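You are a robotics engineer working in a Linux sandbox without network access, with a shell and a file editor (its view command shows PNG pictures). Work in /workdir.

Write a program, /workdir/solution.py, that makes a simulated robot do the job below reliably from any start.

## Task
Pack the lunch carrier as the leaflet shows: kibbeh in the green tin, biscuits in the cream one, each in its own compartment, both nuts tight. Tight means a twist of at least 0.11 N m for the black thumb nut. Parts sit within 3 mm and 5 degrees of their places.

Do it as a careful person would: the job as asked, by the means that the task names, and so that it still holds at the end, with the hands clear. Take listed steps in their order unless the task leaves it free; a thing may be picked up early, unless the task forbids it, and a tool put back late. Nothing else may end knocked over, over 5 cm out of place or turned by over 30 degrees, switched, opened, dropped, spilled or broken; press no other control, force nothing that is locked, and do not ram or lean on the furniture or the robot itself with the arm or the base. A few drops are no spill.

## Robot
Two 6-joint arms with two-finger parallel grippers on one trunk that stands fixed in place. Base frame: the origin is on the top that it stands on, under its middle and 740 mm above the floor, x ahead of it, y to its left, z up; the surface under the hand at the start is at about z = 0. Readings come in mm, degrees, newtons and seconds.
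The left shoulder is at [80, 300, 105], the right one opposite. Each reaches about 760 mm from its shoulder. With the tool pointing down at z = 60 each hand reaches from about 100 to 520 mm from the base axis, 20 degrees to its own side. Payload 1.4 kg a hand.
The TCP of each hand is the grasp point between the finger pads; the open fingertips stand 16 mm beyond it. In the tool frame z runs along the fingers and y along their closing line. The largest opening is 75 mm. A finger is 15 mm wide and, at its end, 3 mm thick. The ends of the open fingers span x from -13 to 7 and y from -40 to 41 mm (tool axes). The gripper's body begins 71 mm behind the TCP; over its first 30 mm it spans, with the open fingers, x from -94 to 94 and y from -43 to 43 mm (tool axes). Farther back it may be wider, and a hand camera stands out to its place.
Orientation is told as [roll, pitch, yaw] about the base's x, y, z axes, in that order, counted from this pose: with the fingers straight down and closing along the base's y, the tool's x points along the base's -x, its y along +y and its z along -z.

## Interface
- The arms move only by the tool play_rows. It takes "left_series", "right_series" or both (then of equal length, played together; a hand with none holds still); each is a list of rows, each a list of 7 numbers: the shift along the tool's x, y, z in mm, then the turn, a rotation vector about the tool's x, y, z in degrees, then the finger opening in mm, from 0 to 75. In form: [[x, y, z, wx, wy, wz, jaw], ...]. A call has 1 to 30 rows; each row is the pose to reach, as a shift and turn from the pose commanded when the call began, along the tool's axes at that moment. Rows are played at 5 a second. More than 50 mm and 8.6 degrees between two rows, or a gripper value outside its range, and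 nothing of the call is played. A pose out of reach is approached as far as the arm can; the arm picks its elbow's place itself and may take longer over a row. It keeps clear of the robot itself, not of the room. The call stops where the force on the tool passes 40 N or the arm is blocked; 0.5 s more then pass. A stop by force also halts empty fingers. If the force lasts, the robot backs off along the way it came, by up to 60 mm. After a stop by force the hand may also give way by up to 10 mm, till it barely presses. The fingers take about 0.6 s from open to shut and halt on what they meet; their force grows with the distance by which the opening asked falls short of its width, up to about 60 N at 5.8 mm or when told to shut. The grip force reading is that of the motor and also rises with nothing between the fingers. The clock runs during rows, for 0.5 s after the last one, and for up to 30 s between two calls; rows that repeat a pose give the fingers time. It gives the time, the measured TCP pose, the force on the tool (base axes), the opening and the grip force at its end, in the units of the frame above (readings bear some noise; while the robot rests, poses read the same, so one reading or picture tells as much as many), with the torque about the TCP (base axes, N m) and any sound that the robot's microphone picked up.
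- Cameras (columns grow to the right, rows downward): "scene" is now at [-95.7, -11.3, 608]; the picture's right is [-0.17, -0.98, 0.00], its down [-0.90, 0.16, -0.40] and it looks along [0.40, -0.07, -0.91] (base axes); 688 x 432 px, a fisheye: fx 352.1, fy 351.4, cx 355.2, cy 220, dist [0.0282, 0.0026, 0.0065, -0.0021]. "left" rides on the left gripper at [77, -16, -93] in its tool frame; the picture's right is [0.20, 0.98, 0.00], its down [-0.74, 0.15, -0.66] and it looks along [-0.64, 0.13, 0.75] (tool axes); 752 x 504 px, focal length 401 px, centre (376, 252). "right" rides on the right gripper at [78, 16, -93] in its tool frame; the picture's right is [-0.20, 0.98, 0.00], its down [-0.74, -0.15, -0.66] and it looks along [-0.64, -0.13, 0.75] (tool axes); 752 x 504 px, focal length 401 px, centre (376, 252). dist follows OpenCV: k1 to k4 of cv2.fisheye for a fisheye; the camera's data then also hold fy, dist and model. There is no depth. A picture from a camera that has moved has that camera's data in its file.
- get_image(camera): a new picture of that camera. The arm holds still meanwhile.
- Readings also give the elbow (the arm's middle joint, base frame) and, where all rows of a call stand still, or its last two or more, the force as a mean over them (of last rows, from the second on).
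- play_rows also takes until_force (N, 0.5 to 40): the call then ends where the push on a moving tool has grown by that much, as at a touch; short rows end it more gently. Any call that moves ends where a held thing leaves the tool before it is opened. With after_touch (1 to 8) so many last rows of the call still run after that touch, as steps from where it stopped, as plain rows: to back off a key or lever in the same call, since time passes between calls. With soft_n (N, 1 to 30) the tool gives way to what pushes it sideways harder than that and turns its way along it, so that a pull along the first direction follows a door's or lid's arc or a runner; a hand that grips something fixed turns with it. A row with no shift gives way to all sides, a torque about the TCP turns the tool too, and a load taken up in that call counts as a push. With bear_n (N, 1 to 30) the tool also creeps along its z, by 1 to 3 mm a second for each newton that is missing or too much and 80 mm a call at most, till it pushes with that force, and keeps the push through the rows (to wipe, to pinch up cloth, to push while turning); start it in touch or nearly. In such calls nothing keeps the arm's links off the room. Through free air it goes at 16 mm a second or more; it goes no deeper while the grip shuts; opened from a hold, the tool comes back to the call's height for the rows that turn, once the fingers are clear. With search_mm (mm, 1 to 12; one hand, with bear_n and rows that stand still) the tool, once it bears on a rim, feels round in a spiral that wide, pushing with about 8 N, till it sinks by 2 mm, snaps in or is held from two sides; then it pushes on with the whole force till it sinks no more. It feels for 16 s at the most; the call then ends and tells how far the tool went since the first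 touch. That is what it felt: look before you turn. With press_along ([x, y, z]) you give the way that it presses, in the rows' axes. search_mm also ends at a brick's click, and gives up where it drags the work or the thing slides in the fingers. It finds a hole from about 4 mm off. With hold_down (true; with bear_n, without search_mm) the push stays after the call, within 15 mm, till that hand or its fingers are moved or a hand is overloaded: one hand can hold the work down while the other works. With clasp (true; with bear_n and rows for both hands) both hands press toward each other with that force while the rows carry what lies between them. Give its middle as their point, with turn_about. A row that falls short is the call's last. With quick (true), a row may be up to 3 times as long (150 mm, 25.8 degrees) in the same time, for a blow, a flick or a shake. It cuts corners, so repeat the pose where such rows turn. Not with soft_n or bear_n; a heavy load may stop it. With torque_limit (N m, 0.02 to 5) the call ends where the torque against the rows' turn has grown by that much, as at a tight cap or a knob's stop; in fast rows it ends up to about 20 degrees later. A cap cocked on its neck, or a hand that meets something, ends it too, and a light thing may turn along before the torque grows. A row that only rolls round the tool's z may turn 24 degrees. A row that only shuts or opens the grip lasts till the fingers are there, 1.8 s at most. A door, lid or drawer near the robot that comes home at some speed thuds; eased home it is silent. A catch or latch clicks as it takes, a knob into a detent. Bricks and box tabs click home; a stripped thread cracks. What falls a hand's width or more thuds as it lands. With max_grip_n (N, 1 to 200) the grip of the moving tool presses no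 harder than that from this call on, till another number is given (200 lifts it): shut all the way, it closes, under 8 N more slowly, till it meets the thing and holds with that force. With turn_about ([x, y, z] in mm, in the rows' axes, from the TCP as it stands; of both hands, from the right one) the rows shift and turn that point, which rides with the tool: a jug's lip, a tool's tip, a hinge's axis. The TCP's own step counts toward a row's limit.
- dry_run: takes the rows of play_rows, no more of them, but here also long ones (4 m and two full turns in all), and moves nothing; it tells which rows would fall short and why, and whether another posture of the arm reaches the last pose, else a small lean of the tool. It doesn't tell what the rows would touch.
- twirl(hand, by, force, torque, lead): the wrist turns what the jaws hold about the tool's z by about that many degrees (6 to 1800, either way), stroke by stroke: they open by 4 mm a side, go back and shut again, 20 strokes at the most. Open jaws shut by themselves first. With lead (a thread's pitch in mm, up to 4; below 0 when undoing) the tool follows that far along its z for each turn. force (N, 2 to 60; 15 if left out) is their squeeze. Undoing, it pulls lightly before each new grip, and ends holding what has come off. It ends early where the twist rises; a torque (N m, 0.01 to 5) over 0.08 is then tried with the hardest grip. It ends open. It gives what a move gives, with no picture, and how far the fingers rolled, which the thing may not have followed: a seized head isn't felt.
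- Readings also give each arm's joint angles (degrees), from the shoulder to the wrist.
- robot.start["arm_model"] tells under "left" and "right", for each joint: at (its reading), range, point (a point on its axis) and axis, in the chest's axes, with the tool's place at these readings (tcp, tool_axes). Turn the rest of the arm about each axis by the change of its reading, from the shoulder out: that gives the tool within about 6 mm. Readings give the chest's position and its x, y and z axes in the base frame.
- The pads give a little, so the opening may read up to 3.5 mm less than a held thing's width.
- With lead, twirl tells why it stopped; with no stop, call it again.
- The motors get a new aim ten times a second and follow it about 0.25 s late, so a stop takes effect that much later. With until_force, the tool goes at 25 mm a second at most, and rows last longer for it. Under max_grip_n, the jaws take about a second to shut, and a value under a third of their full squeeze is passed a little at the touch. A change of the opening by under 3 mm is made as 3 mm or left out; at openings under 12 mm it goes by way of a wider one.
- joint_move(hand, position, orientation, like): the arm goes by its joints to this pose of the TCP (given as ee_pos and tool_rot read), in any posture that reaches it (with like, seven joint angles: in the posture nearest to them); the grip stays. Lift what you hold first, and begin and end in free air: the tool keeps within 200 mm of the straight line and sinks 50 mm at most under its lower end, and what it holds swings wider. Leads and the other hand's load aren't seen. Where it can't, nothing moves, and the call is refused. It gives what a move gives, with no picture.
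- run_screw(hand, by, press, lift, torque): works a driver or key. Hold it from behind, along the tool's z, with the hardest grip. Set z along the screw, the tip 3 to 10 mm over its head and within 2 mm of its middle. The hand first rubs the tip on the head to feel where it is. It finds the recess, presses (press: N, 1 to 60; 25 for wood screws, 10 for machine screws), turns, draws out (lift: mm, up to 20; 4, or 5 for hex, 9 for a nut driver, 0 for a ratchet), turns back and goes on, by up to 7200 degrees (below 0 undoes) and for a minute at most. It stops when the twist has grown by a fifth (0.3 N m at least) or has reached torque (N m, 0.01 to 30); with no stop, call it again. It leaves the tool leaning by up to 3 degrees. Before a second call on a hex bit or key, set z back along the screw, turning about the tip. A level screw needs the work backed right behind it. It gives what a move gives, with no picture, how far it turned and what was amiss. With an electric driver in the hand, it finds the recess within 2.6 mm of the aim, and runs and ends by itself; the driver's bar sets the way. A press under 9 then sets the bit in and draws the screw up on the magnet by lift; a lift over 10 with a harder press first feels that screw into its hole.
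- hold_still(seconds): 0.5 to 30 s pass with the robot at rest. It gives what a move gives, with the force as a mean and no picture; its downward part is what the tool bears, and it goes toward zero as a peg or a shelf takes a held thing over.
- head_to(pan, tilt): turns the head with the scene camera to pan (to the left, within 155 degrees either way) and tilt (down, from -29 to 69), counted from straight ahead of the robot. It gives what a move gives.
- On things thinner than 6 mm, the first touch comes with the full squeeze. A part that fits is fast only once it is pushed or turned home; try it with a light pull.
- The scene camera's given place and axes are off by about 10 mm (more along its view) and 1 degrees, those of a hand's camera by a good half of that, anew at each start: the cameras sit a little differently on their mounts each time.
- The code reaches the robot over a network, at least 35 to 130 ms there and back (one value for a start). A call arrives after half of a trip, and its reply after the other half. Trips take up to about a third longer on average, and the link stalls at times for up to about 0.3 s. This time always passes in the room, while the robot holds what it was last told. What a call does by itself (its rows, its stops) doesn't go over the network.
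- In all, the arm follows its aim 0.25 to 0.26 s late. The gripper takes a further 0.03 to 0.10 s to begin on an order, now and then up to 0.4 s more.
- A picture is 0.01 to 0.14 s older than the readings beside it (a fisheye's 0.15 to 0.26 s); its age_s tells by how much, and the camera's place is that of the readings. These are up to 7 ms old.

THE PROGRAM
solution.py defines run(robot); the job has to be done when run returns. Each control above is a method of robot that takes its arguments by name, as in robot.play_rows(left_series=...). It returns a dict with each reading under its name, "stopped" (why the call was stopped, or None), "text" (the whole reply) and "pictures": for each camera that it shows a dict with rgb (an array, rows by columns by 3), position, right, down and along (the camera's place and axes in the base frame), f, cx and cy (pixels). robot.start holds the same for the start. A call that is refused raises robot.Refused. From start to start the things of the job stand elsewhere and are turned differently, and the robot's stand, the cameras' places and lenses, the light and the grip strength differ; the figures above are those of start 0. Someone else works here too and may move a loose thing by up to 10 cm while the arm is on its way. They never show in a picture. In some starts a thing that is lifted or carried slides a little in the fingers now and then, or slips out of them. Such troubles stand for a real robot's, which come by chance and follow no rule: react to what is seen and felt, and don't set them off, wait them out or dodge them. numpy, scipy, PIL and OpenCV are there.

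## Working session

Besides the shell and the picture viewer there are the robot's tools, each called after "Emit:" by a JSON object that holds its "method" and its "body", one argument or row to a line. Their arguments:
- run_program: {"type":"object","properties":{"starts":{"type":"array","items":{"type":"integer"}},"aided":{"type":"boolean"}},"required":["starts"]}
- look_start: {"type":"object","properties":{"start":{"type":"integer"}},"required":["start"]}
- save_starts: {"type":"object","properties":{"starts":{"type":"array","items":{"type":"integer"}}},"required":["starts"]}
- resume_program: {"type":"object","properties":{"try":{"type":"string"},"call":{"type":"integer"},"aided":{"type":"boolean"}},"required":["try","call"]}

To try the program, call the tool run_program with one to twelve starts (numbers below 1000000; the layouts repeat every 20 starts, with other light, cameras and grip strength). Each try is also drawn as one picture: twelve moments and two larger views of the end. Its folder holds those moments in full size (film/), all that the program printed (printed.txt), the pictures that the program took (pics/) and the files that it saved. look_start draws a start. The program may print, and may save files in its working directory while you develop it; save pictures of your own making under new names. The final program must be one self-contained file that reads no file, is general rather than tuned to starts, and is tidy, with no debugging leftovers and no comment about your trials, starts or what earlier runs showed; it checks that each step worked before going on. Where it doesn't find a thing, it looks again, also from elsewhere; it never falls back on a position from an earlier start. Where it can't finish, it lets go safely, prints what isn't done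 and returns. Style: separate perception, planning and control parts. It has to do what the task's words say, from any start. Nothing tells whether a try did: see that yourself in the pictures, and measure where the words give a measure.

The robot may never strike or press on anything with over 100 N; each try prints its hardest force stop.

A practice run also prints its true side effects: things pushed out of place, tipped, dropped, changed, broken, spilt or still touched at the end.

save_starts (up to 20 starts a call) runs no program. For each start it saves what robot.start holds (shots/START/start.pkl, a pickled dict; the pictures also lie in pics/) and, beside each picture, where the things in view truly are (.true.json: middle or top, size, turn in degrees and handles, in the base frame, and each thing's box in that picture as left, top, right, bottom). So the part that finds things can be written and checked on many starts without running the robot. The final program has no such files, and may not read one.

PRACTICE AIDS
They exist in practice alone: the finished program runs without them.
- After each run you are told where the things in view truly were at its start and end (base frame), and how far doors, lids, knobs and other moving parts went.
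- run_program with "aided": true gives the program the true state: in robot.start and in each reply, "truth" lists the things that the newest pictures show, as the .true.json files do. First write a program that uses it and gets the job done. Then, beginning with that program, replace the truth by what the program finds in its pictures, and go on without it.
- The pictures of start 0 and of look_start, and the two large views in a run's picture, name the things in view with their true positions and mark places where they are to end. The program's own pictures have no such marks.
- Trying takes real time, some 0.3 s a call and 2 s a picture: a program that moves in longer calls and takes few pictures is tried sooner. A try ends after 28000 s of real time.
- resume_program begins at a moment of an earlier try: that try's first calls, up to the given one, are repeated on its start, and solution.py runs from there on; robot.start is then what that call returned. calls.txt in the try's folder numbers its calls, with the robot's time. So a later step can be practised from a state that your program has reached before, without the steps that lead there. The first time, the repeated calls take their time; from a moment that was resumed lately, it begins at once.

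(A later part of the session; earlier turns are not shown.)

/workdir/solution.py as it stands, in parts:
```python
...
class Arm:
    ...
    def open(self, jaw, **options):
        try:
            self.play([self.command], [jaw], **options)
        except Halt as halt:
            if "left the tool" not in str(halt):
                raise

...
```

Emit:
{"method": "run_program", "body": {
  "starts": [134,135,139,129,131,120,122,124,126,128],
  "aided": false
}}

```text
start 134: the program ran to its end; ended at 1828 s after 1350 calls; force stops 0; side effects: none; picture: runs/050_start134/film.png
truly, at the start (base frame, mm): lunch carrier frame middle [286.0, 66.0, 56.0], turned 5.0 degrees; enamel tin middle [250.0, 400.0, 28.0], turned -123.0 degrees; enamel tin middle [426.0, 350.0, 28.0], turned -90.0 degrees; kibbeh ball middle [211.0, -48.0, 21.0], turned -122.0 degrees; maamoul biscuit middle [237.0, -123.0, 21.0], turned -90.0 degrees; kibbeh ball middle [307.0, -58.0, 21.0], turned -90.0 degrees; maamoul biscuit middle [307.0, -123.0, 21.0], turned -90.0 degrees; kibbeh ball middle [377.0, -58.0, 21.0], turned -90.0 degrees; maamoul biscuit middle [377.0, -123.0, 21.0], turned -90.0 degrees; kibbeh ball middle [449.0, 165.0, 13.0], turned -132.0 degrees; maamoul biscuit middle [457.0, 53.0, 13.0], turned 69.0 degrees; carrier lid middle [479.0, -278.0, 22.0], turned -91.0 degrees; carrying handle middle [315.0, -233.0, 35.0], turned -90.0 degrees; black thumb nut middle [229.0, -229.0, 18.0], turned -10.0 degrees; black thumb nut middle [145.0, -132.0, 10.0], turned 102.0 degrees; tin board middle [350.0, 350.0, 4.0], turned -90.0 degrees
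truly, at the end (base frame, mm): lunch carrier frame middle [309.0, 81.0, 56.0], turned -40.0 degrees; enamel tin middle [309.0, 81.0, 28.0], turned 140.0 degrees; enamel tin middle [310.0, 81.0, 68.0], turned 140.0 degrees; carrier lid middle [309.0, 82.0, 96.0], turned -57.0 degrees; carrying handle middle [308.0, 81.0, 119.0], turned -40.0 degrees; black thumb nut middle [369.0, 31.0, 107.0], turned 15.0 degrees; black thumb nut middle [249.0, 131.0, 107.0], turned 9.0 degrees; napkin middle [335.0, -438.0, 17.0], its own corners [[328.0, -406.0, 1.0], [415.0, -434.0, 1.0], [340.0, -363.0, 27.0], [216.0, -385.0, 2.0]], 25% lying open; tin board middle [350.0, 350.0, 4.0], turned -90.0 degrees; yellow t-shirt middle [310.0, 617.0, 36.0], its own corners (two of the hem, then the upper outer ends) [[241.0, 623.0, 1.0], [304.0, 612.0, 1.0], [367.0, 556.0, 12.0], [251.0, 673.0, 4.0]], the middle of its top edge [396.0, 614.0, 2.0], 17% lying open
The lunch carrier is packed and both nuts are tight.

start 135: the program ran to its end; ended at 2078 s after 1451 calls; force stops 0; side effects: none; picture: runs/050_start135/film.png
truly, at the start (base frame, mm): lunch carrier frame middle [256.0, 93.0, 56.0], turned -92.0 degrees; enamel tin middle [274.0, 350.0, 28.0], turned -90.0 degrees; enamel tin middle [469.0, 418.0, 28.0], turned -151.0 degrees; kibbeh ball middle [156.0, -32.0, 17.0], turned -100.0 degrees; maamoul biscuit middle [218.0, -105.0, 21.0], turned 52.0 degrees; kibbeh ball middle [249.0, -46.0, 21.0], turned 16.0 degrees; maamoul biscuit middle [306.0, -119.0, 21.0], turned -89.0 degrees; kibbeh ball middle [375.0, -53.0, 21.0], turned -89.0 degrees; maamoul biscuit middle [402.0, 56.0, 13.0], turned -139.0 degrees; kibbeh ball middle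 [431.0, 157.0, 13.0], turned -138.0 degrees; maamoul biscuit middle [467.0, 67.0, 13.0], turned 40.0 degrees; carrier lid middle [437.0, -180.0, 22.0], turned -98.0 degrees; carrying handle middle [316.0, -229.0, 35.0], turned -89.0 degrees; black thumb nut middle [208.0, -200.0, 18.0], turned -56.0 degrees; black thumb nut middle [129.0, -130.0, 10.0], turned -125.0 degrees; tin board middle [350.0, 350.0, 4.0], turned -90.0 degrees
truly, at the end (base frame, mm): lunch carrier frame middle [262.0, 113.0, 56.0], turned -98.0 degrees; enamel tin middle [263.0, 113.0, 28.0], turned -98.0 degrees; enamel tin middle [262.0, 112.0, 68.0], turned -98.0 degrees; carrier lid middle [262.0, 113.0, 96.0], turned -32.0 degrees; carrying handle middle [262.0, 112.0, 119.0], turned -98.0 degrees; black thumb nut middle [272.0, 190.0, 107.0], turned -43.0 degrees; black thumb nut middle [251.0, 36.0, 107.0], turned 125.0 degrees; napkin middle [335.0, -438.0, 17.0], its own corners [[328.0, -406.0, 1.0], [415.0, -434.0, 1.0], [340.0, -363.0, 27.0], [216.0, -385.0, 2.0]], 25% lying open; tin board middle [350.0, 350.0, 4.0], turned -90.0 degrees; yellow t-shirt middle [310.0, 617.0, 36.0], its own corners (two of the hem, then the upper outer ends) [[241.0, 623.0, 1.0], [304.0, 612.0, 1.0], [367.0, 556.0, 12.0], [251.0, 673.0, 4.0]], the middle of its top edge [396.0, 614.0, 2.0], 17% lying open
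The lunch carrier is packed and both nuts are tight.

start 139: the program ran to its end; ended at 2231 s after 1438 calls; force stops 0; side effects: none; picture: runs/050_start139/film.png
truly, at the start (base frame, mm): lunch carrier frame middle [291.0, 12.0, 56.0], turned -90.0 degrees; enamel tin middle [244.0, 311.0, 28.0], turned 135.0 degrees; enamel tin middle [479.0, 302.0, 28.0], turned 164.0 degrees; kibbeh ball middle [202.0, -100.0, 16.0], turned 1.0 degrees; maamoul biscuit middle [237.0, -223.0, 21.0], turned -90.0 degrees; kibbeh ball middle [308.0, -134.0, 21.0], turned 41.0 degrees; maamoul biscuit middle [307.0, -223.0, 21.0], turned -90.0 degrees; kibbeh ball middle [377.0, -158.0, 21.0], turned -90.0 degrees; maamoul biscuit middle [377.0, -223.0, 21.0], turned -90.0 degrees; kibbeh ball middle [455.0, -10.0, 13.0], turned -155.0 degrees; maamoul biscuit middle [455.0, -69.0, 13.0], turned -71.0 degrees; carrier lid middle [431.0, -371.0, 22.0], turned 173.0 degrees; carrying handle middle [315.0, -333.0, 35.0], turned -90.0 degrees; black thumb nut middle [209.0, -285.0, 18.0], turned -145.0 degrees; pastry board middle [345.0, -278.0, 4.0], turned -90.0 degrees; tin board middle [343.0, 252.0, 4.0], turned -92.0 degrees
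truly, at the end (base frame, mm): lunch carrier frame middle [299.0, 2.0, 56.0], turned -102.0 degrees; enamel tin middle [299.0, 2.0, 28.0], turned 77.0 degrees; enamel tin middle [300.0, 3.0, 68.0], turned 78.0 degrees; carrier lid middle [299.0, 3.0, 96.0], turned 178.0 degrees; carrying handle middle [299.0, 2.0, 119.0], turned 78.0 degrees; black thumb nut middle [282.0, -74.0, 107.0], turned -126.0 degrees; black thumb nut middle [315.0, 79.0, 107.0], turned 117.0 degrees; yellow t-shirt middle [310.0, 517.0, 36.0], its own corners (two of the hem, then the upper outer ends) [[241.0, 523.0, 1.0], [304.0, 512.0, 1.0], [367.0, 456.0, 12.0], [251.0, 573.0, 4.0]], the middle of its top edge [396.0, 514.0, 2.0], 17% lying open; napkin middle [335.0, -538.0, 17.0], its own corners [[328.0, -506.0, 1.0], [415.0, -534.0, 1.0], [340.0, -463.0, 27.0], [216.0, -485.0, 2.0]], 25% lying open; pastry board middle [345.0, -278.0, 4.0], turned -90.0 degrees; tin board middle [343.0, 252.0, 4.0], turned -92.0 degrees
The lunch carrier is packed and both nuts are tight.

start 129: the program ran to its end; ended at 2063 s after 1478 calls; force stops 0; side effects: none; picture: runs/050_start129/film.png
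truly, at the start (base frame, mm): lunch carrier frame middle [290.0, 190.0, 56.0], turned -90.0 degrees; enamel tin middle [263.0, 454.0, 28.0], turned -93.0 degrees; enamel tin middle [414.0, 445.0, 28.0], turned -93.0 degrees; kibbeh ball middle [168.0, 58.0, 16.0], turned -81.0 degrees; maamoul biscuit middle [207.0, 1.0, 21.0], turned -12.0 degrees; kibbeh ball middle [301.0, 59.0, 21.0], turned -56.0 degrees; maamoul biscuit middle [307.0, -23.0, 21.0], turned -90.0 degrees; kibbeh ball middle [407.0, 208.0, 13.0], turned 79.0 degrees; maamoul biscuit middle [377.0, -23.0, 21.0], turned -90.0 degrees; kibbeh ball middle [437.0, 129.0, 13.0], turned -45.0 degrees; maamoul biscuit middle [430.0, 266.0, 13.0], turned 158.0 degrees; carrier lid middle [484.0, -118.0, 22.0], turned 162.0 degrees; carrying handle middle [315.0, -133.0, 35.0], turned -90.0 degrees; black thumb nut middle [235.0, -81.0, 18.0], turned 127.0 degrees; black thumb nut middle [201.0, -171.0, 18.0], turned 167.0 degrees; napkin middle [335.0, -338.0, 17.0], its own corners [[328.0, -306.0, 1.0], [415.0, -334.0, 1.0], [340.0, -263.0, 27.0], [216.0, -285.0, 2.0]], 25% lying open
truly, at the end (base frame, mm): lunch carrier frame middle [282.0, 176.0, 56.0], turned -105.0 degrees; enamel tin middle [283.0, 175.0, 28.0], turned -105.0 degrees; enamel tin middle [282.0, 175.0, 68.0], turned -105.0 degrees; carrier lid middle [281.0, 175.0, 96.0], turned -180.0 degrees; carrying handle middle [282.0, 176.0, 119.0], turned -105.0 degrees; black thumb nut middle [261.0, 100.0, 107.0], turned 158.0 degrees; black thumb nut middle [302.0, 251.0, 107.0], turned 137.0 degrees; tin board middle [338.0, 449.0, 4.0], turned -93.0 degrees; napkin middle [335.0, -338.0, 17.0], its own corners [[328.0, -306.0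, 1.0], [415.0, -334.0, 1.0], [340.0, -263.0, 27.0], [216.0, -285.0, 2.0]], 25% lying open
The lunch carrier is packed and both nuts are tight.

start 131: the program ran to its end; ended at 2279 s after 1446 calls; force stops 0; side effects: none; picture: runs/050_start131/film.png
truly, at the start (base frame, mm): lunch carrier frame middle [252.0, -91.0, 56.0], turned -93.0 degrees; enamel tin middle [224.0, 150.0, 28.0], turned -90.0 degrees; enamel tin middle [376.0, 150.0, 28.0], turned -90.0 degrees; kibbeh ball middle [110.0, -11.0, 13.0], turned 115.0 degrees; maamoul biscuit middle [169.0, -283.0, 21.0], turned 174.0 degrees; kibbeh ball middle [257.0, -258.0, 21.0], turned -90.0 degrees; maamoul biscuit middle [257.0, -323.0, 21.0], turned -90.0 degrees; kibbeh ball middle [327.0, -245.0, 21.0], turned -21.0 degrees; maamoul biscuit middle [327.0, -323.0, 21.0], turned -90.0 degrees; kibbeh ball middle [412.0, -80.0, 13.0], turned -161.0 degrees; maamoul biscuit middle [401.0, -159.0, 13.0], turned 46.0 degrees; carrier lid middle [434.0, -479.0, 22.0], turned -179.0 degrees; carrying handle middle [265.0, -433.0, 35.0], turned -90.0 degrees; black thumb nut middle [-22.0, -430.0, 10.0], turned -96.0 degrees; pastry board middle [295.0, -378.0, 4.0], turned -90.0 degrees; yellow t-shirt middle [260.0, 417.0, 36.0], its own corners (two of the hem, then the upper outer ends) [[191.0, 423.0, 1.0], [254.0, 412.0, 1.0], [317.0, 356.0, 12.0], [201.0, 473.0, 4.0]], the middle of its top edge [346.0, 414.0, 2.0], 17% lying open
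truly, at the end (base frame, mm): lunch carrier frame middle [260.0, -113.0, 56.0], turned -123.0 degrees; enamel tin middle [259.0, -114.0, 28.0], turned -123.0 degrees; enamel tin middle [260.0, -112.0, 68.0], turned -123.0 degrees; carrier lid middle [260.0, -112.0, 96.0], turned -153.0 degrees; carrying handle middle [260.0, -112.0, 119.0], turned 57.0 degrees; black thumb nut middle [302.0, -48.0, 107.0], turned 161.0 degrees; black thumb nut middle [217.0, -178.0, 107.0], turned 14.0 degrees; yellow t-shirt middle [260.0, 417.0, 36.0], its own corners (two of the hem, then the upper outer ends) [[191.0, 423.0, 1.0], [254.0, 412.0, 1.0], [317.0, 356.0, 12.0], [201.0, 473.0, 4.0]], the middle of its top edge [346.0, 414.0, 2.0], 17% lying open; pastry board middle [295.0, -378.0, 4.0], turned -90.0 degrees; napkin middle [285.0, -638.0, 17.0], its own corners [[278.0, -606.0, 1.0], [365.0, -634.0, 1.0], [290.0, -563.0, 27.0], [166.0, -585.0, 2.0]], 25% lying open
The lunch carrier is packed and both nuts are tight.

start 120: the program ran to its end; ended at 2206 s after 1527 calls; force stops 0; side effects: none; picture: runs/050_start120/film.png
truly, at the start (base frame, mm): lunch carrier frame middle [216.0, 31.0, 56.0], turned -1.0 degrees; enamel tin middle [256.0, 302.0, 28.0], turned 120.0 degrees; enamel tin middle [426.0, 300.0, 28.0], turned -90.0 degrees; kibbeh ball middle [154.0, -101.0, 13.0], turned -18.0 degrees; maamoul biscuit middle [237.0, -173.0, 21.0], turned -90.0 degrees; kibbeh ball middle [307.0, -108.0, 21.0], turned -90.0 degrees; maamoul biscuit middle [307.0, -173.0, 21.0], turned -90.0 degrees; kibbeh ball middle [400.0, 0.0, 13.0], turned 87.0 degrees; maamoul biscuit middle [401.0, -169.0, 21.0], turned -36.0 degrees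; kibbeh ball middle [472.0, 25.0, 13.0], turned -31.0 degrees; maamoul biscuit middle [419.0, 132.0, 13.0], turned -26.0 degrees; carrier lid middle [425.0, -293.0, 22.0], turned -90.0 degrees; carrying handle middle [315.0, -283.0, 35.0], turned -90.0 degrees; black thumb nut middle [252.0, -255.0, 18.0], turned 6.0 degrees; black thumb nut middle [205.0, -327.0, 18.0], turned -176.0 degrees; tin board middle [350.0, 300.0, 4.0], turned -90.0 degrees
truly, at the end (base frame, mm): lunch carrier frame middle [209.0, 23.0, 56.0], turned -10.0 degrees; enamel tin middle [209.0, 24.0, 28.0], turned -10.0 degrees; enamel tin middle [209.0, 22.0, 68.0], turned 170.0 degrees; carrier lid middle [209.0, 22.0, 96.0], turned -82.0 degrees; carrying handle middle [208.0, 23.0, 119.0], turned 170.0 degrees; black thumb nut middle [132.0, 36.0, 107.0], turned 29.0 degrees; black thumb nut middle [286.0, 10.0, 107.0], turned -173.0 degrees; napkin middle [335.0, -488.0, 17.0], its own corners [[328.0, -456.0, 1.0], [415.0, -484.0, 1.0], [340.0, -413.0, 27.0], [216.0, -435.0, 2.0]], 25% lying open; yellow t-shirt middle [310.0, 567.0, 36.0], its own corners (two of the hem, then the upper outer ends) [[241.0, 573.0, 1.0], [304.0, 562.0, 1.0], [367.0, 506.0, 12.0], [251.0, 623.0, 4.0]], the middle of its top edge [396.0, 564.0, 2.0], 17% lying open; tin board middle [350.0, 300.0, 4.0], turned -90.0 degrees; pastry board middle [345.0, -228.0, 4.0], turned -90.0 degrees
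The lunch carrier is packed and both nuts are tight.

start 122: the program ran to its end; ended at 2301 s after 1641 calls; force stops 0; side effects: none; picture: runs/050_start122/film.png
truly, at the start (base frame, mm): lunch carrier frame middle [326.0, 207.0, 56.0], turned -47.0 degrees; enamel tin middle [292.0, 542.0, 28.0], turned 175.0 degrees; enamel tin middle [494.0, 513.0, 28.0], turned -180.0 degrees; kibbeh ball middle [124.0, 69.0, 13.0], turned -16.0 degrees; maamoul biscuit middle [237.0, -23.0, 21.0], turned -90.0 degrees; kibbeh ball middle [307.0, 42.0, 21.0], turned -90.0 degrees; maamoul biscuit middle [307.0, -23.0, 21.0], turned -90.0 degrees; kibbeh ball middle [377.0, 42.0, 21.0], turned -90.0 degrees; maamoul biscuit middle [377.0, -23.0, 21.0], turned -90.0 degrees; kibbeh ball middle [460.0, -13.0, 21.0], turned -162.0 degrees; maamoul biscuit middle [471.0, 160.0, 13.0], turned 73.0 degrees; carrier lid middle [465.0, -181.0, 22.0], turned 87.0 degrees; carrying handle middle [315.0, -133.0, 35.0], turned -90.0 degrees; black thumb nut middle [222.0, -116.0, 18.0], turned -22.0 degrees; black thumb nut middle [102.0, -26.0, 10.0], turned 108.0 degrees; napkin middle [335.0, -338.0, 17.0], its own corners [[328.0, -306.0, 1.0], [415.0, -334.0, 1.0], [340.0, -263.0, 27.0], [216.0, -285.0, 2.0]], 25% lying open
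truly, at the end (base frame, mm): lunch carrier frame middle [331.0, 206.0, 56.0], turned -53.0 degrees; enamel tin middle [331.0, 207.0, 28.0], turned -53.0 degrees; enamel tin middle [332.0, 207.0, 68.0], turned 127.0 degrees; carrier lid middle [331.0, 206.0, 96.0], turned -114.0 degrees; carrying handle middle [331.0, 206.0, 119.0], turned -52.0 degrees; black thumb nut middle [283.0, 269.0, 107.0], turned -21.0 degrees; black thumb nut middle [378.0, 144.0, 107.0], turned -173.0 degrees; napkin middle [335.0, -338.0, 17.0], its own corners [[328.0, -306.0, 1.0], [415.0, -334.0, 1.0], [340.0, -263.0, 27.0], [216.0, -285.0, 2.0]], 25% lying open; tin board middle [350.0, 450.0, 4.0], turned -90.0 degrees
The lunch carrier is packed and both nuts are tight.

start 124: the program ran to its end; ended at 2153 s after 1404 calls; force stops 0; side effects: none; picture: runs/050_start124/film.png
truly, at the start (base frame, mm): lunch carrier frame middle [287.0, 153.0, 56.0], turned 116.0 degrees; enamel tin middle [224.0, 400.0, 28.0], turned -90.0 degrees; enamel tin middle [401.0, 459.0, 28.0], turned -180.0 degrees; kibbeh ball middle [152.0, 34.0, 17.0], turned -6.0 degrees; maamoul biscuit middle [154.0, -167.0, 21.0], turned 27.0 degrees; kibbeh ball middle [257.0, -8.0, 21.0], turned -90.0 degrees; maamoul biscuit middle [257.0, -73.0, 21.0], turned -90.0 degrees; kibbeh ball middle [327.0, -8.0, 21.0], turned -90.0 degrees; maamoul biscuit middle [348.0, -82.0, 21.0], turned 103.0 degrees; kibbeh ball middle [426.0, 87.0, 13.0], turned -80.0 degrees; maamoul biscuit middle [424.0, -76.0, 21.0], turned 123.0 degrees; carrier lid middle [457.0, -218.0, 21.0], turned 157.0 degrees; carrying handle middle [265.0, -183.0, 35.0], turned -90.0 degrees; black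 thumb nut middle [216.0, -168.0, 18.0], turned 94.0 degrees; black thumb nut middle [29.0, -90.0, 10.0], turned 35.0 degrees; napkin middle [285.0, -388.0, 17.0], its own corners [[278.0, -356.0, 1.0], [365.0, -384.0, 1.0], [290.0, -313.0, 27.0], [166.0, -335.0, 2.0]], 25% lying open
truly, at the end (base frame, mm): lunch carrier frame middle [286.0, 153.0, 56.0], turned 114.0 degrees; enamel tin middle [286.0, 154.0, 28.0], turned -65.0 degrees; enamel tin middle [287.0, 154.0, 68.0], turned 114.0 degrees; carrier lid middle [288.0, 153.0, 96.0], turned -149.0 degrees; carrying handle middle [287.0, 153.0, 119.0], turned -66.0 degrees; black thumb nut middle [254.0, 225.0, 107.0], turned 87.0 degrees; black thumb nut middle [319.0, 82.0, 107.0], turned 150.0 degrees; napkin middle [285.0, -388.0, 17.0], its own corners [[278.0, -356.0, 1.0], [365.0, -384.0, 1.0], [290.0, -313.0, 27.0], [166.0, -335.0, 2.0]], 25% lying open; tin board middle [300.0, 400.0, 4.0], turned -90.0 degrees; yellow t-shirt middle [260.0, 667.0, 36.0], its own corners (two of the hem, then the upper outer ends) [[191.0, 673.0, 1.0], [254.0, 662.0, 1.0], [317.0, 606.0, 12.0], [201.0, 723.0, 4.0]], the middle of its top edge [346.0, 664.0, 2.0], 17% lying open
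The lunch carrier is packed and both nuts are tight.

start 126: the program ran to its end; ended at 2347 s after 1553 calls; force stops 0; side effects: none; picture: runs/050_start126/film.png
truly, at the start (base frame, mm): lunch carrier frame middle [293.0, 190.0, 56.0], turned -83.0 degrees; enamel tin middle [267.0, 448.0, 28.0], turned -92.0 degrees; enamel tin middle [427.0, 429.0, 28.0], turned 90.0 degrees; kibbeh ball middle [163.0, 70.0, 13.0], turned 123.0 degrees; maamoul biscuit middle [207.0, -9.0, 21.0], turned 141.0 degrees; kibbeh ball middle [307.0, 42.0, 21.0], turned -90.0 degrees; maamoul biscuit middle [307.0, -23.0, 21.0], turned -90.0 degrees; kibbeh ball middle [402.0, 115.0, 13.0], turned -13.0 degrees; maamoul biscuit middle [374.0, 26.0, 21.0], turned -143.0 degrees; kibbeh ball middle [447.0, 42.0, 21.0], turned -90.0 degrees; maamoul biscuit middle [447.0, -23.0, 21.0], turned -90.0 degrees; carrier lid middle [443.0, -170.0, 22.0], turned -6.0 degrees; carrying handle middle [315.0, -133.0, 35.0], turned -90.0 degrees; black thumb nut middle [224.0, -115.0, 18.0], turned 163.0 degrees; black thumb nut middle [153.0, -72.0, 10.0], turned 73.0 degrees; napkin middle [335.0, -338.0, 17.0], its own corners [[328.0, -306.0, 1.0], [415.0, -334.0, 1.0], [340.0, -263.0, 27.0], [216.0, -285.0, 2.0]], 25% lying open
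truly, at the end (base frame, mm): lunch carrier frame middle [297.0, 193.0, 56.0], turned -91.0 degrees; enamel tin middle [298.0, 194.0, 28.0], turned -91.0 degrees; enamel tin middle [298.0, 193.0, 68.0], turned 89.0 degrees; carrier lid middle [299.0, 193.0, 96.0], turned 82.0 degrees; carrying handle middle [297.0, 194.0, 119.0], turned -91.0 degrees; black thumb nut middle [298.0, 271.0, 107.0], turned 168.0 degrees; black thumb nut middle [296.0, 115.0, 107.0], turned 69.0 degrees; tin board middle [343.0, 446.0, 4.0], turned -92.0 degrees; napkin middle [335.0, -338.0, 17.0], its own corners [[328.0, -306.0, 1.0], [415.0, -334.0, 1.0], [340.0, -263.0, 27.0], [216.0, -285.0, 2.0]], 25% lying open
The lunch carrier is packed and both nuts are tight.

start 128: the program ran to its end; ended at 1875 s after 1293 calls; force stops 0; side effects: none; picture: runs/050_start128/film.png
truly, at the start (base frame, mm): lunch carrier frame middle [302.0, 115.0, 56.0], turned -83.0 degrees; enamel tin middle [257.0, 351.0, 28.0], turned -86.0 degrees; enamel tin middle [409.0, 361.0, 28.0], turned -86.0 degrees; kibbeh ball middle [81.0, -55.0, 13.0], turned -23.0 degrees; maamoul biscuit middle [254.0, -116.0, 21.0], turned -114.0 degrees; kibbeh ball middle [307.0, -54.0, 21.0], turned -91.0 degrees; maamoul biscuit middle [306.0, -119.0, 21.0], turned -91.0 degrees; kibbeh ball middle [412.0, 182.0, 13.0], turned -110.0 degrees; maamoul biscuit middle [376.0, -119.0, 21.0], turned -91.0 degrees; kibbeh ball middle [462.0, 120.0, 13.0], turned 150.0 degrees; maamoul biscuit middle [459.0, -86.0, 21.0], turned -86.0 degrees; carrier lid middle [406.0, -217.0, 22.0], turned 176.0 degrees; carrying handle middle [313.0, -229.0, 35.0], turned -91.0 degrees;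 black thumb nut middle [249.0, -209.0, 18.0], turned -2.0 degrees; black thumb nut middle [153.0, -203.0, 10.0], turned -117.0 degrees; tin board middle [333.0, 356.0, 4.0], turned -86.0 degrees
truly, at the end (base frame, mm): lunch carrier frame middle [304.0, 115.0, 56.0], turned -84.0 degrees; enamel tin middle [304.0, 114.0, 28.0], turned -84.0 degrees; enamel tin middle [303.0, 115.0, 68.0], turned -84.0 degrees; carrier lid middle [303.0, 116.0, 96.0], turned 138.0 degrees; carrying handle middle [303.0, 115.0, 119.0], turned -84.0 degrees; black thumb nut middle [312.0, 37.0, 107.0], turned 24.0 degrees; black thumb nut middle [296.0, 193.0, 107.0], turned -106.0 degrees; napkin middle [335.0, -438.0, 17.0], its own corners [[328.0, -406.0, 1.0], [415.0, -434.0, 1.0], [340.0, -363.0, 27.0], [216.0, -385.0, 2.0]], 25% lying open; tin board middle [333.0, 356.0, 4.0], turned -86.0 degrees; yellow t-shirt middle [310.0, 617.0, 36.0], its own corners (two of the hem, then the upper outer ends) [[241.0, 623.0, 1.0], [304.0, 612.0, 1.0], [367.0, 556.0, 12.0], [251.0, 673.0, 4.0]], the middle of its top edge [396.0, 614.0, 2.0], 17% lying open
The lunch carrier is packed and both nuts are tight.
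```

```bash
cd /workdir && cmp solution.py /tmp/final_050.py; cat > dev/check50.py <<'E'
import glob,os,cv2,numpy as np
def tile(f,t,w=390):
    im=cv2.resize(cv2.imread(f),(w,int(w*504/752)),interpolation=cv2.INTER_AREA); im=(255*(im/255)**0.75).astype(np.uint8); cv2.putText(im,t,(4,16),0,0.55,(0,0,255),2); return im
def sheet(ims,cols,name):
    while len(ims)%cols: ims.append(ims[0]*0)
    cv2.imwrite(name,np.vstack([np.hstack(ims[i:i+cols]) for i in range(0,len(ims),cols)]))
food=[]; rec=[]
for s in (134,135,139,129,131,120,122,124,126,128):
    d=f'runs/050_start{s}'; L=[l.split() for l in open(d+'/calls.txt')]
    im=[int(l[0]) for l in L if l[3]=='get_image']
    fs=sorted((f for f in glob.glob(d+'/pics/*.png') if not os.path.basename(f).startswith('000')),key=lambda f:int(os.path.basename(f).split('_')[0]))
    assert len(fs)==len(im),(len(fs),len(im))
    gaps=np.diff([0]+im); big=[k for k in range(len(im)) if gaps[k]>29]
    def green(f):
        h=cv2.cvtColor(cv2.imread(f),cv2.COLOR_BGR2HSV); return ((h[...,0]>55)&(h[...,0]<95)&(h[...,1]>90)&(h[...,2]>15)).mean()
    ks=[k for k in range(20,big[0]) if gaps[k]>=15 and 'scene' not in fs[k]]; g=[green(fs[k]) for k in ks]
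    k1=[k for k,x in zip(ks,g) if x>0.6*max(g)][-1]
    k2=next(k for k in range(big[-1]+1,len(im)) if gaps[k]>=17)
    food+=[tile(fs[k1],f'{s} {os.path.basename(fs[k1])[:-4]}'),tile(fs[k2],f'{s} {os.path.basename(fs[k2])[:-4]}')]
    sv=[k for k in range(len(fs)) if 'scene' in fs[k]][2:]
    print(s,'surveys',len(sv),'biscuit grips',len(big))
    for k in sv:
        if 'scene' not in fs[k-1]: rec+=[tile(fs[j],f'{s} {os.path.basename(fs[j])[:-4]}',260) for j in (k-1,k)]
sheet(food,4,'/tmp/food.png'); sheet(rec,6,'/tmp/rec.png')
E
python dev/check50.py
```

```text
134 surveys 1 biscuit grips 5
135 surveys 0 biscuit grips 6
139 surveys 5 biscuit grips 5
129 surveys 0 biscuit grips 6
131 surveys 5 biscuit grips 6
120 surveys 0 biscuit grips 6
122 surveys 1 biscuit grips 5
124 surveys 3 biscuit grips 6
126 surveys 7 biscuit grips 7
128 surveys 1 biscuit grips 5
```

View /tmp/food.png

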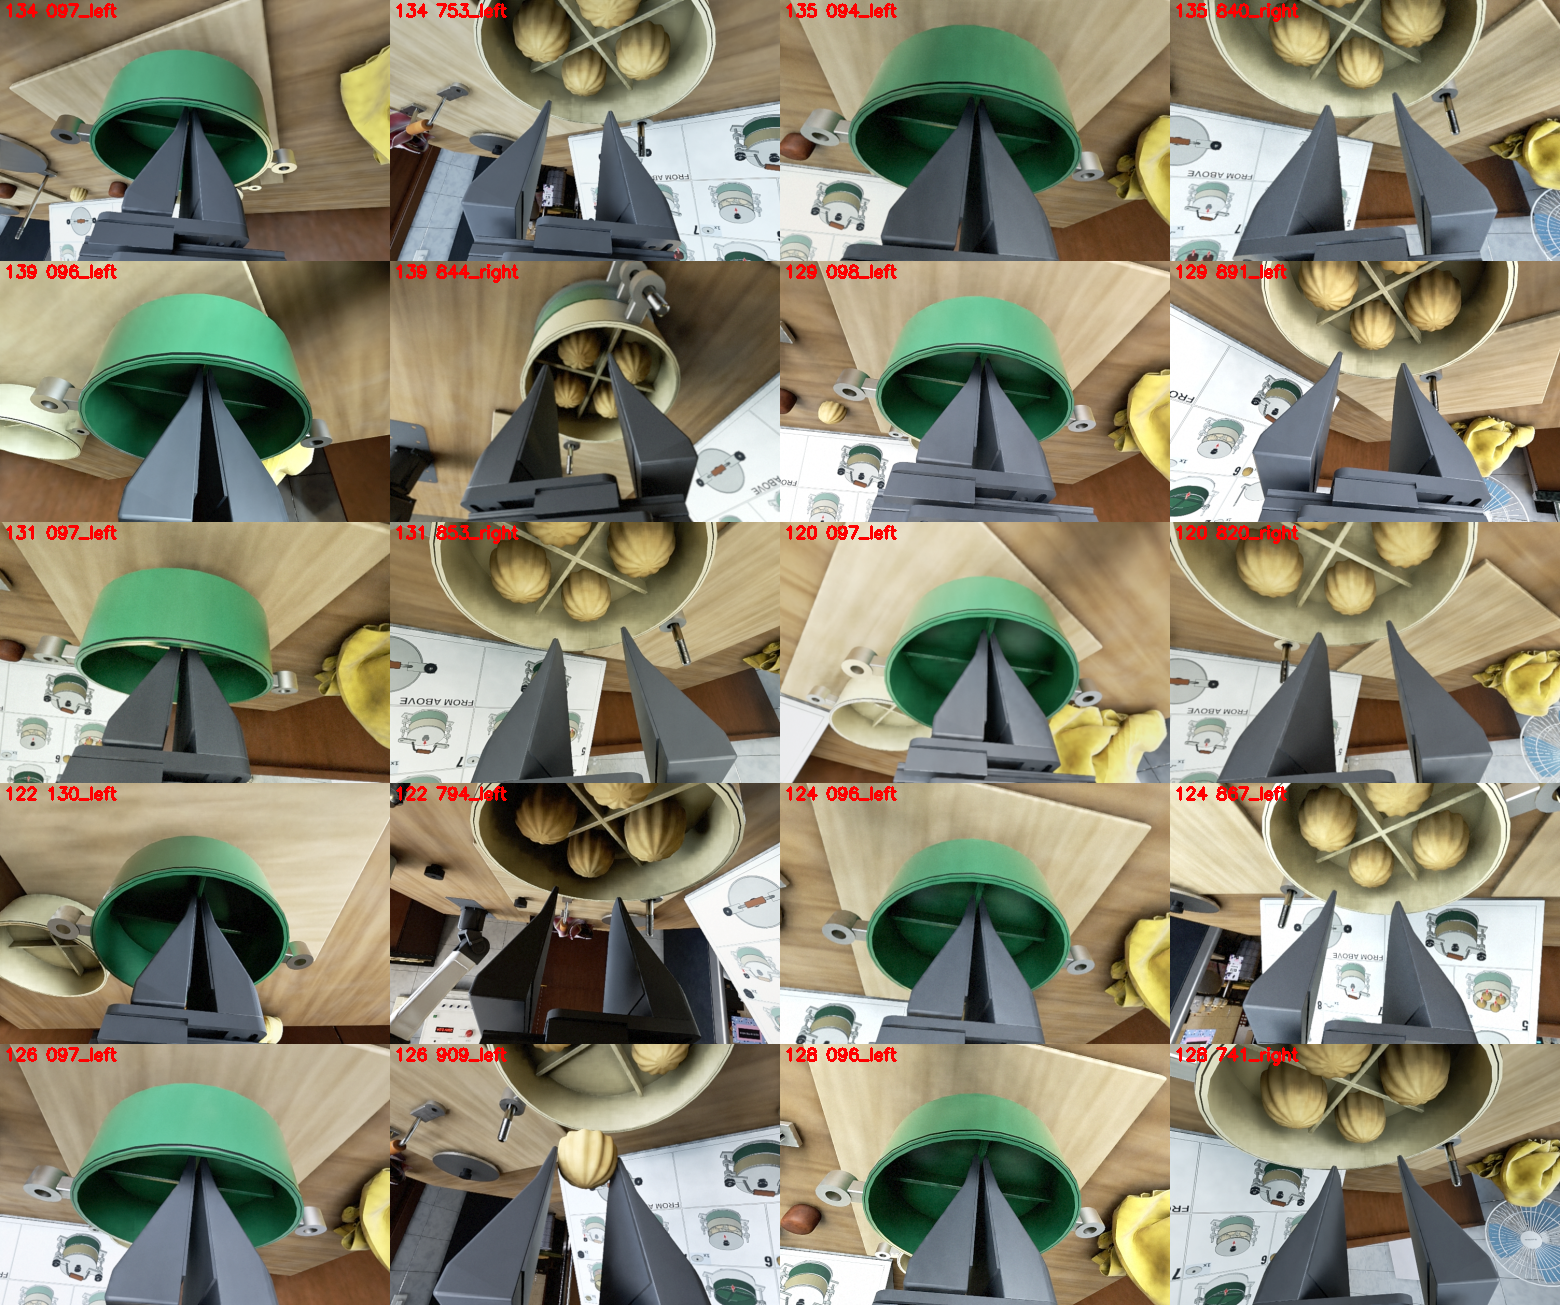

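View /tmp/rec.png

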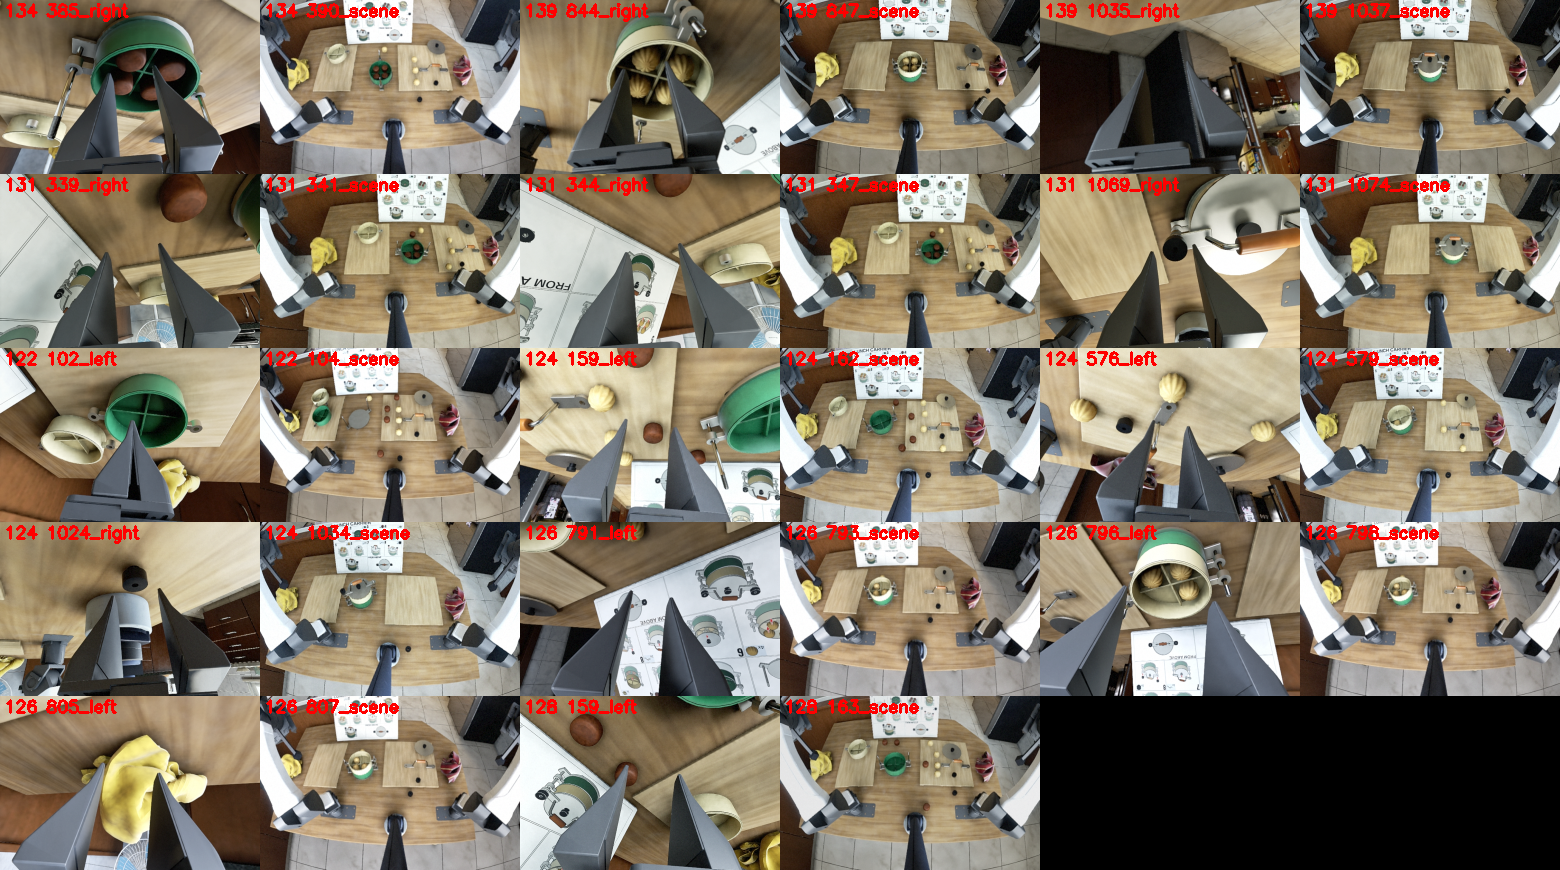

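```bash
cd /workdir && cat > dev/check50b.py <<'E'
exec(open('dev/check50.py').read().split('food=[]')[0])
def pics(s): return sorted((f for f in glob.glob(f'runs/050_start{s}/pics/*.png') if not os.path.basename(f).startswith('000')),key=lambda f:int(os.path.basename(f).split('_')[0]))
num=lambda f:int(os.path.basename(f).split('_')[0])
out=[]
for s in (134,135,139,129,131,120,122,124,126,128):
    fs=pics(s); best=None
    for a,f in zip(fs,fs[1:]):
        if not 250<num(f)<600 or num(f)-num(a)<17 or 'scene' in f: continue
        h=cv2.cvtColor(cv2.imread(f),cv2.COLOR_BGR2HSV)
        g=((h[...,0]>50)&(h[...,0]<95)&(h[...,1]>70)&(h[...,2]>10)).mean(); b=(((h[...,0]<11)|(h[...,0]>170))&(h[...,1]>120)&(h[...,2]>15))[:200].mean()
        if g>0.06 and b>0.01: best=f
    out.append(tile(best,f'{s} {os.path.basename(best)[:-4]}'))
fs=pics(126); sel=[f for f in fs if 780<num(f)<945]; print([os.path.basename(f)[:-4] for f in sel])
sheet(out,4,'/tmp/food.png'); sheet([tile(f,os.path.basename(f)[:-4],260) for f in sel],6,'/tmp/rec.png')
E
python dev/check50b.py
```

```text
['787_left', '791_left', '793_scene', '796_left', '798_scene', '801_scene', '805_left', '807_scene', '808_scene', '811_scene', '814_scene', '818_left', '822_left', '825_left', '829_right', '832_right', '835_right', '838_right', '842_left', '846_left', '849_left', '881_left', '885_left', '889_left', '909_left', '912_left', '917_left', '939_left', '944_right']
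```

View /tmp/food.png

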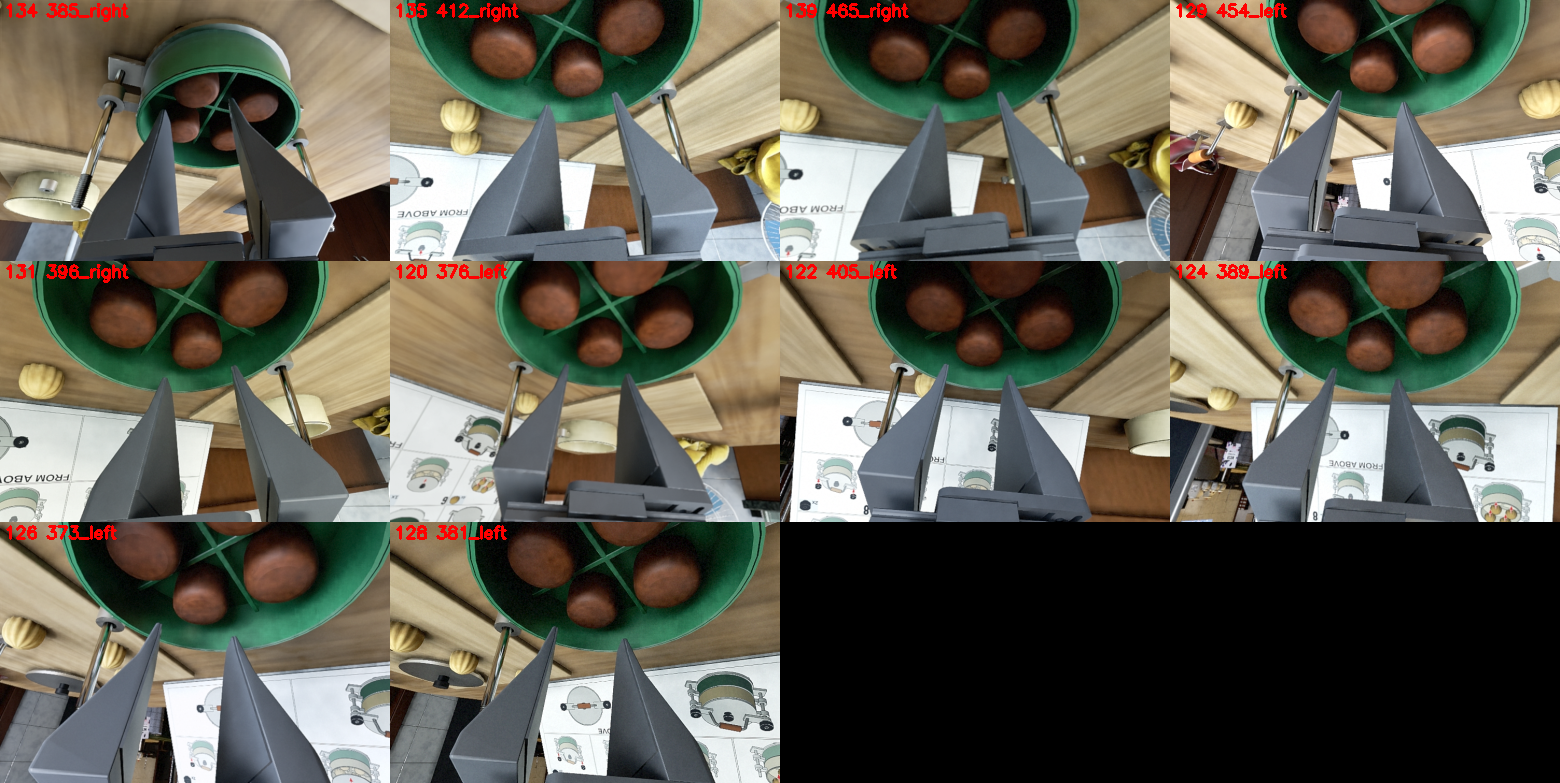

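View /tmp/rec.png

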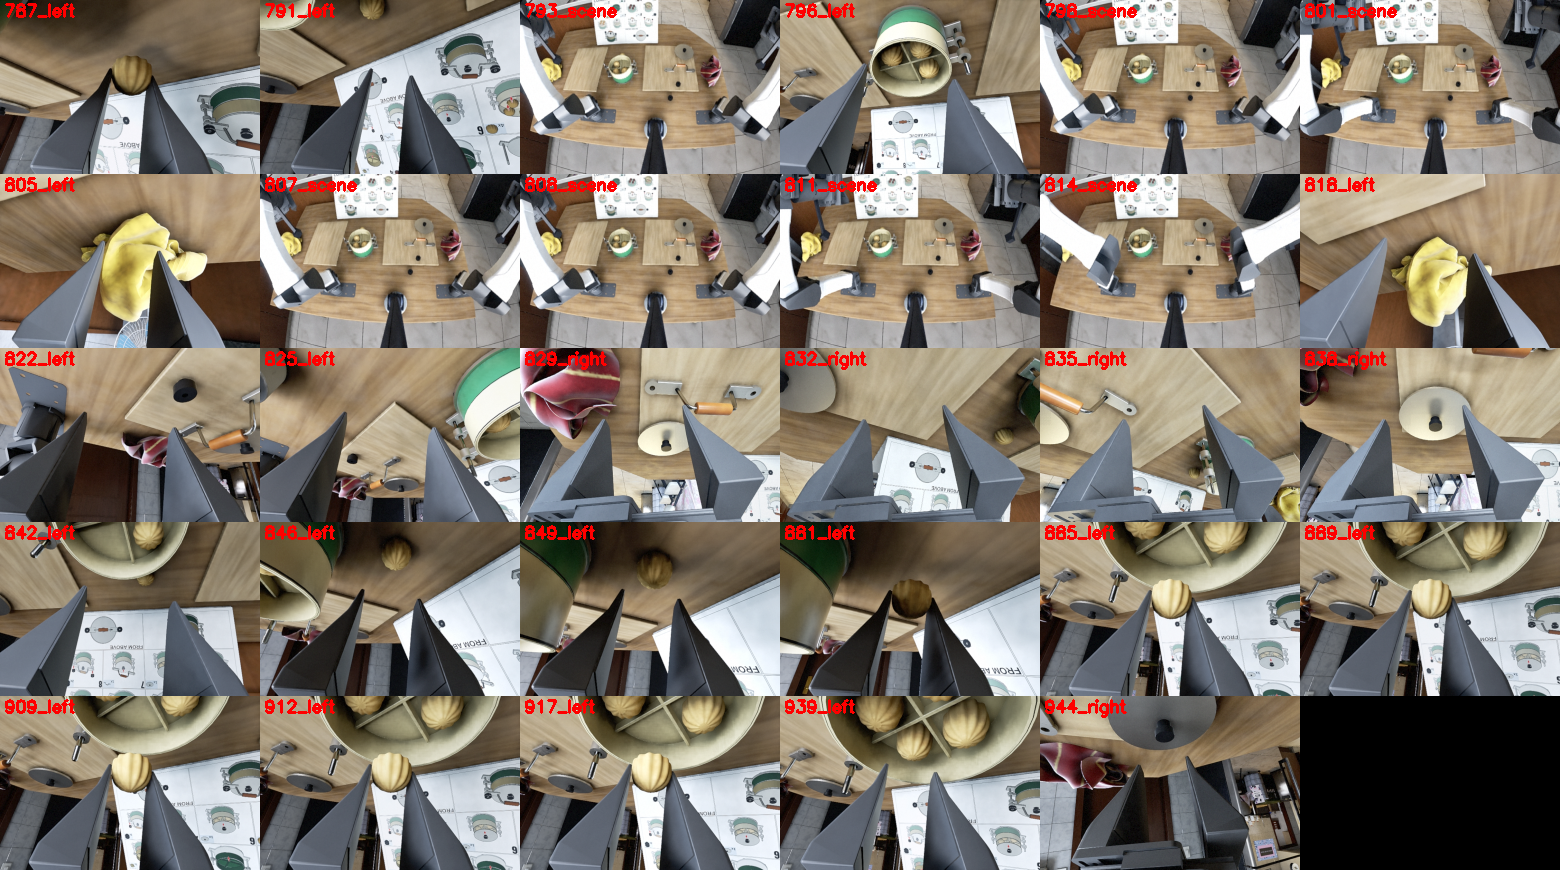

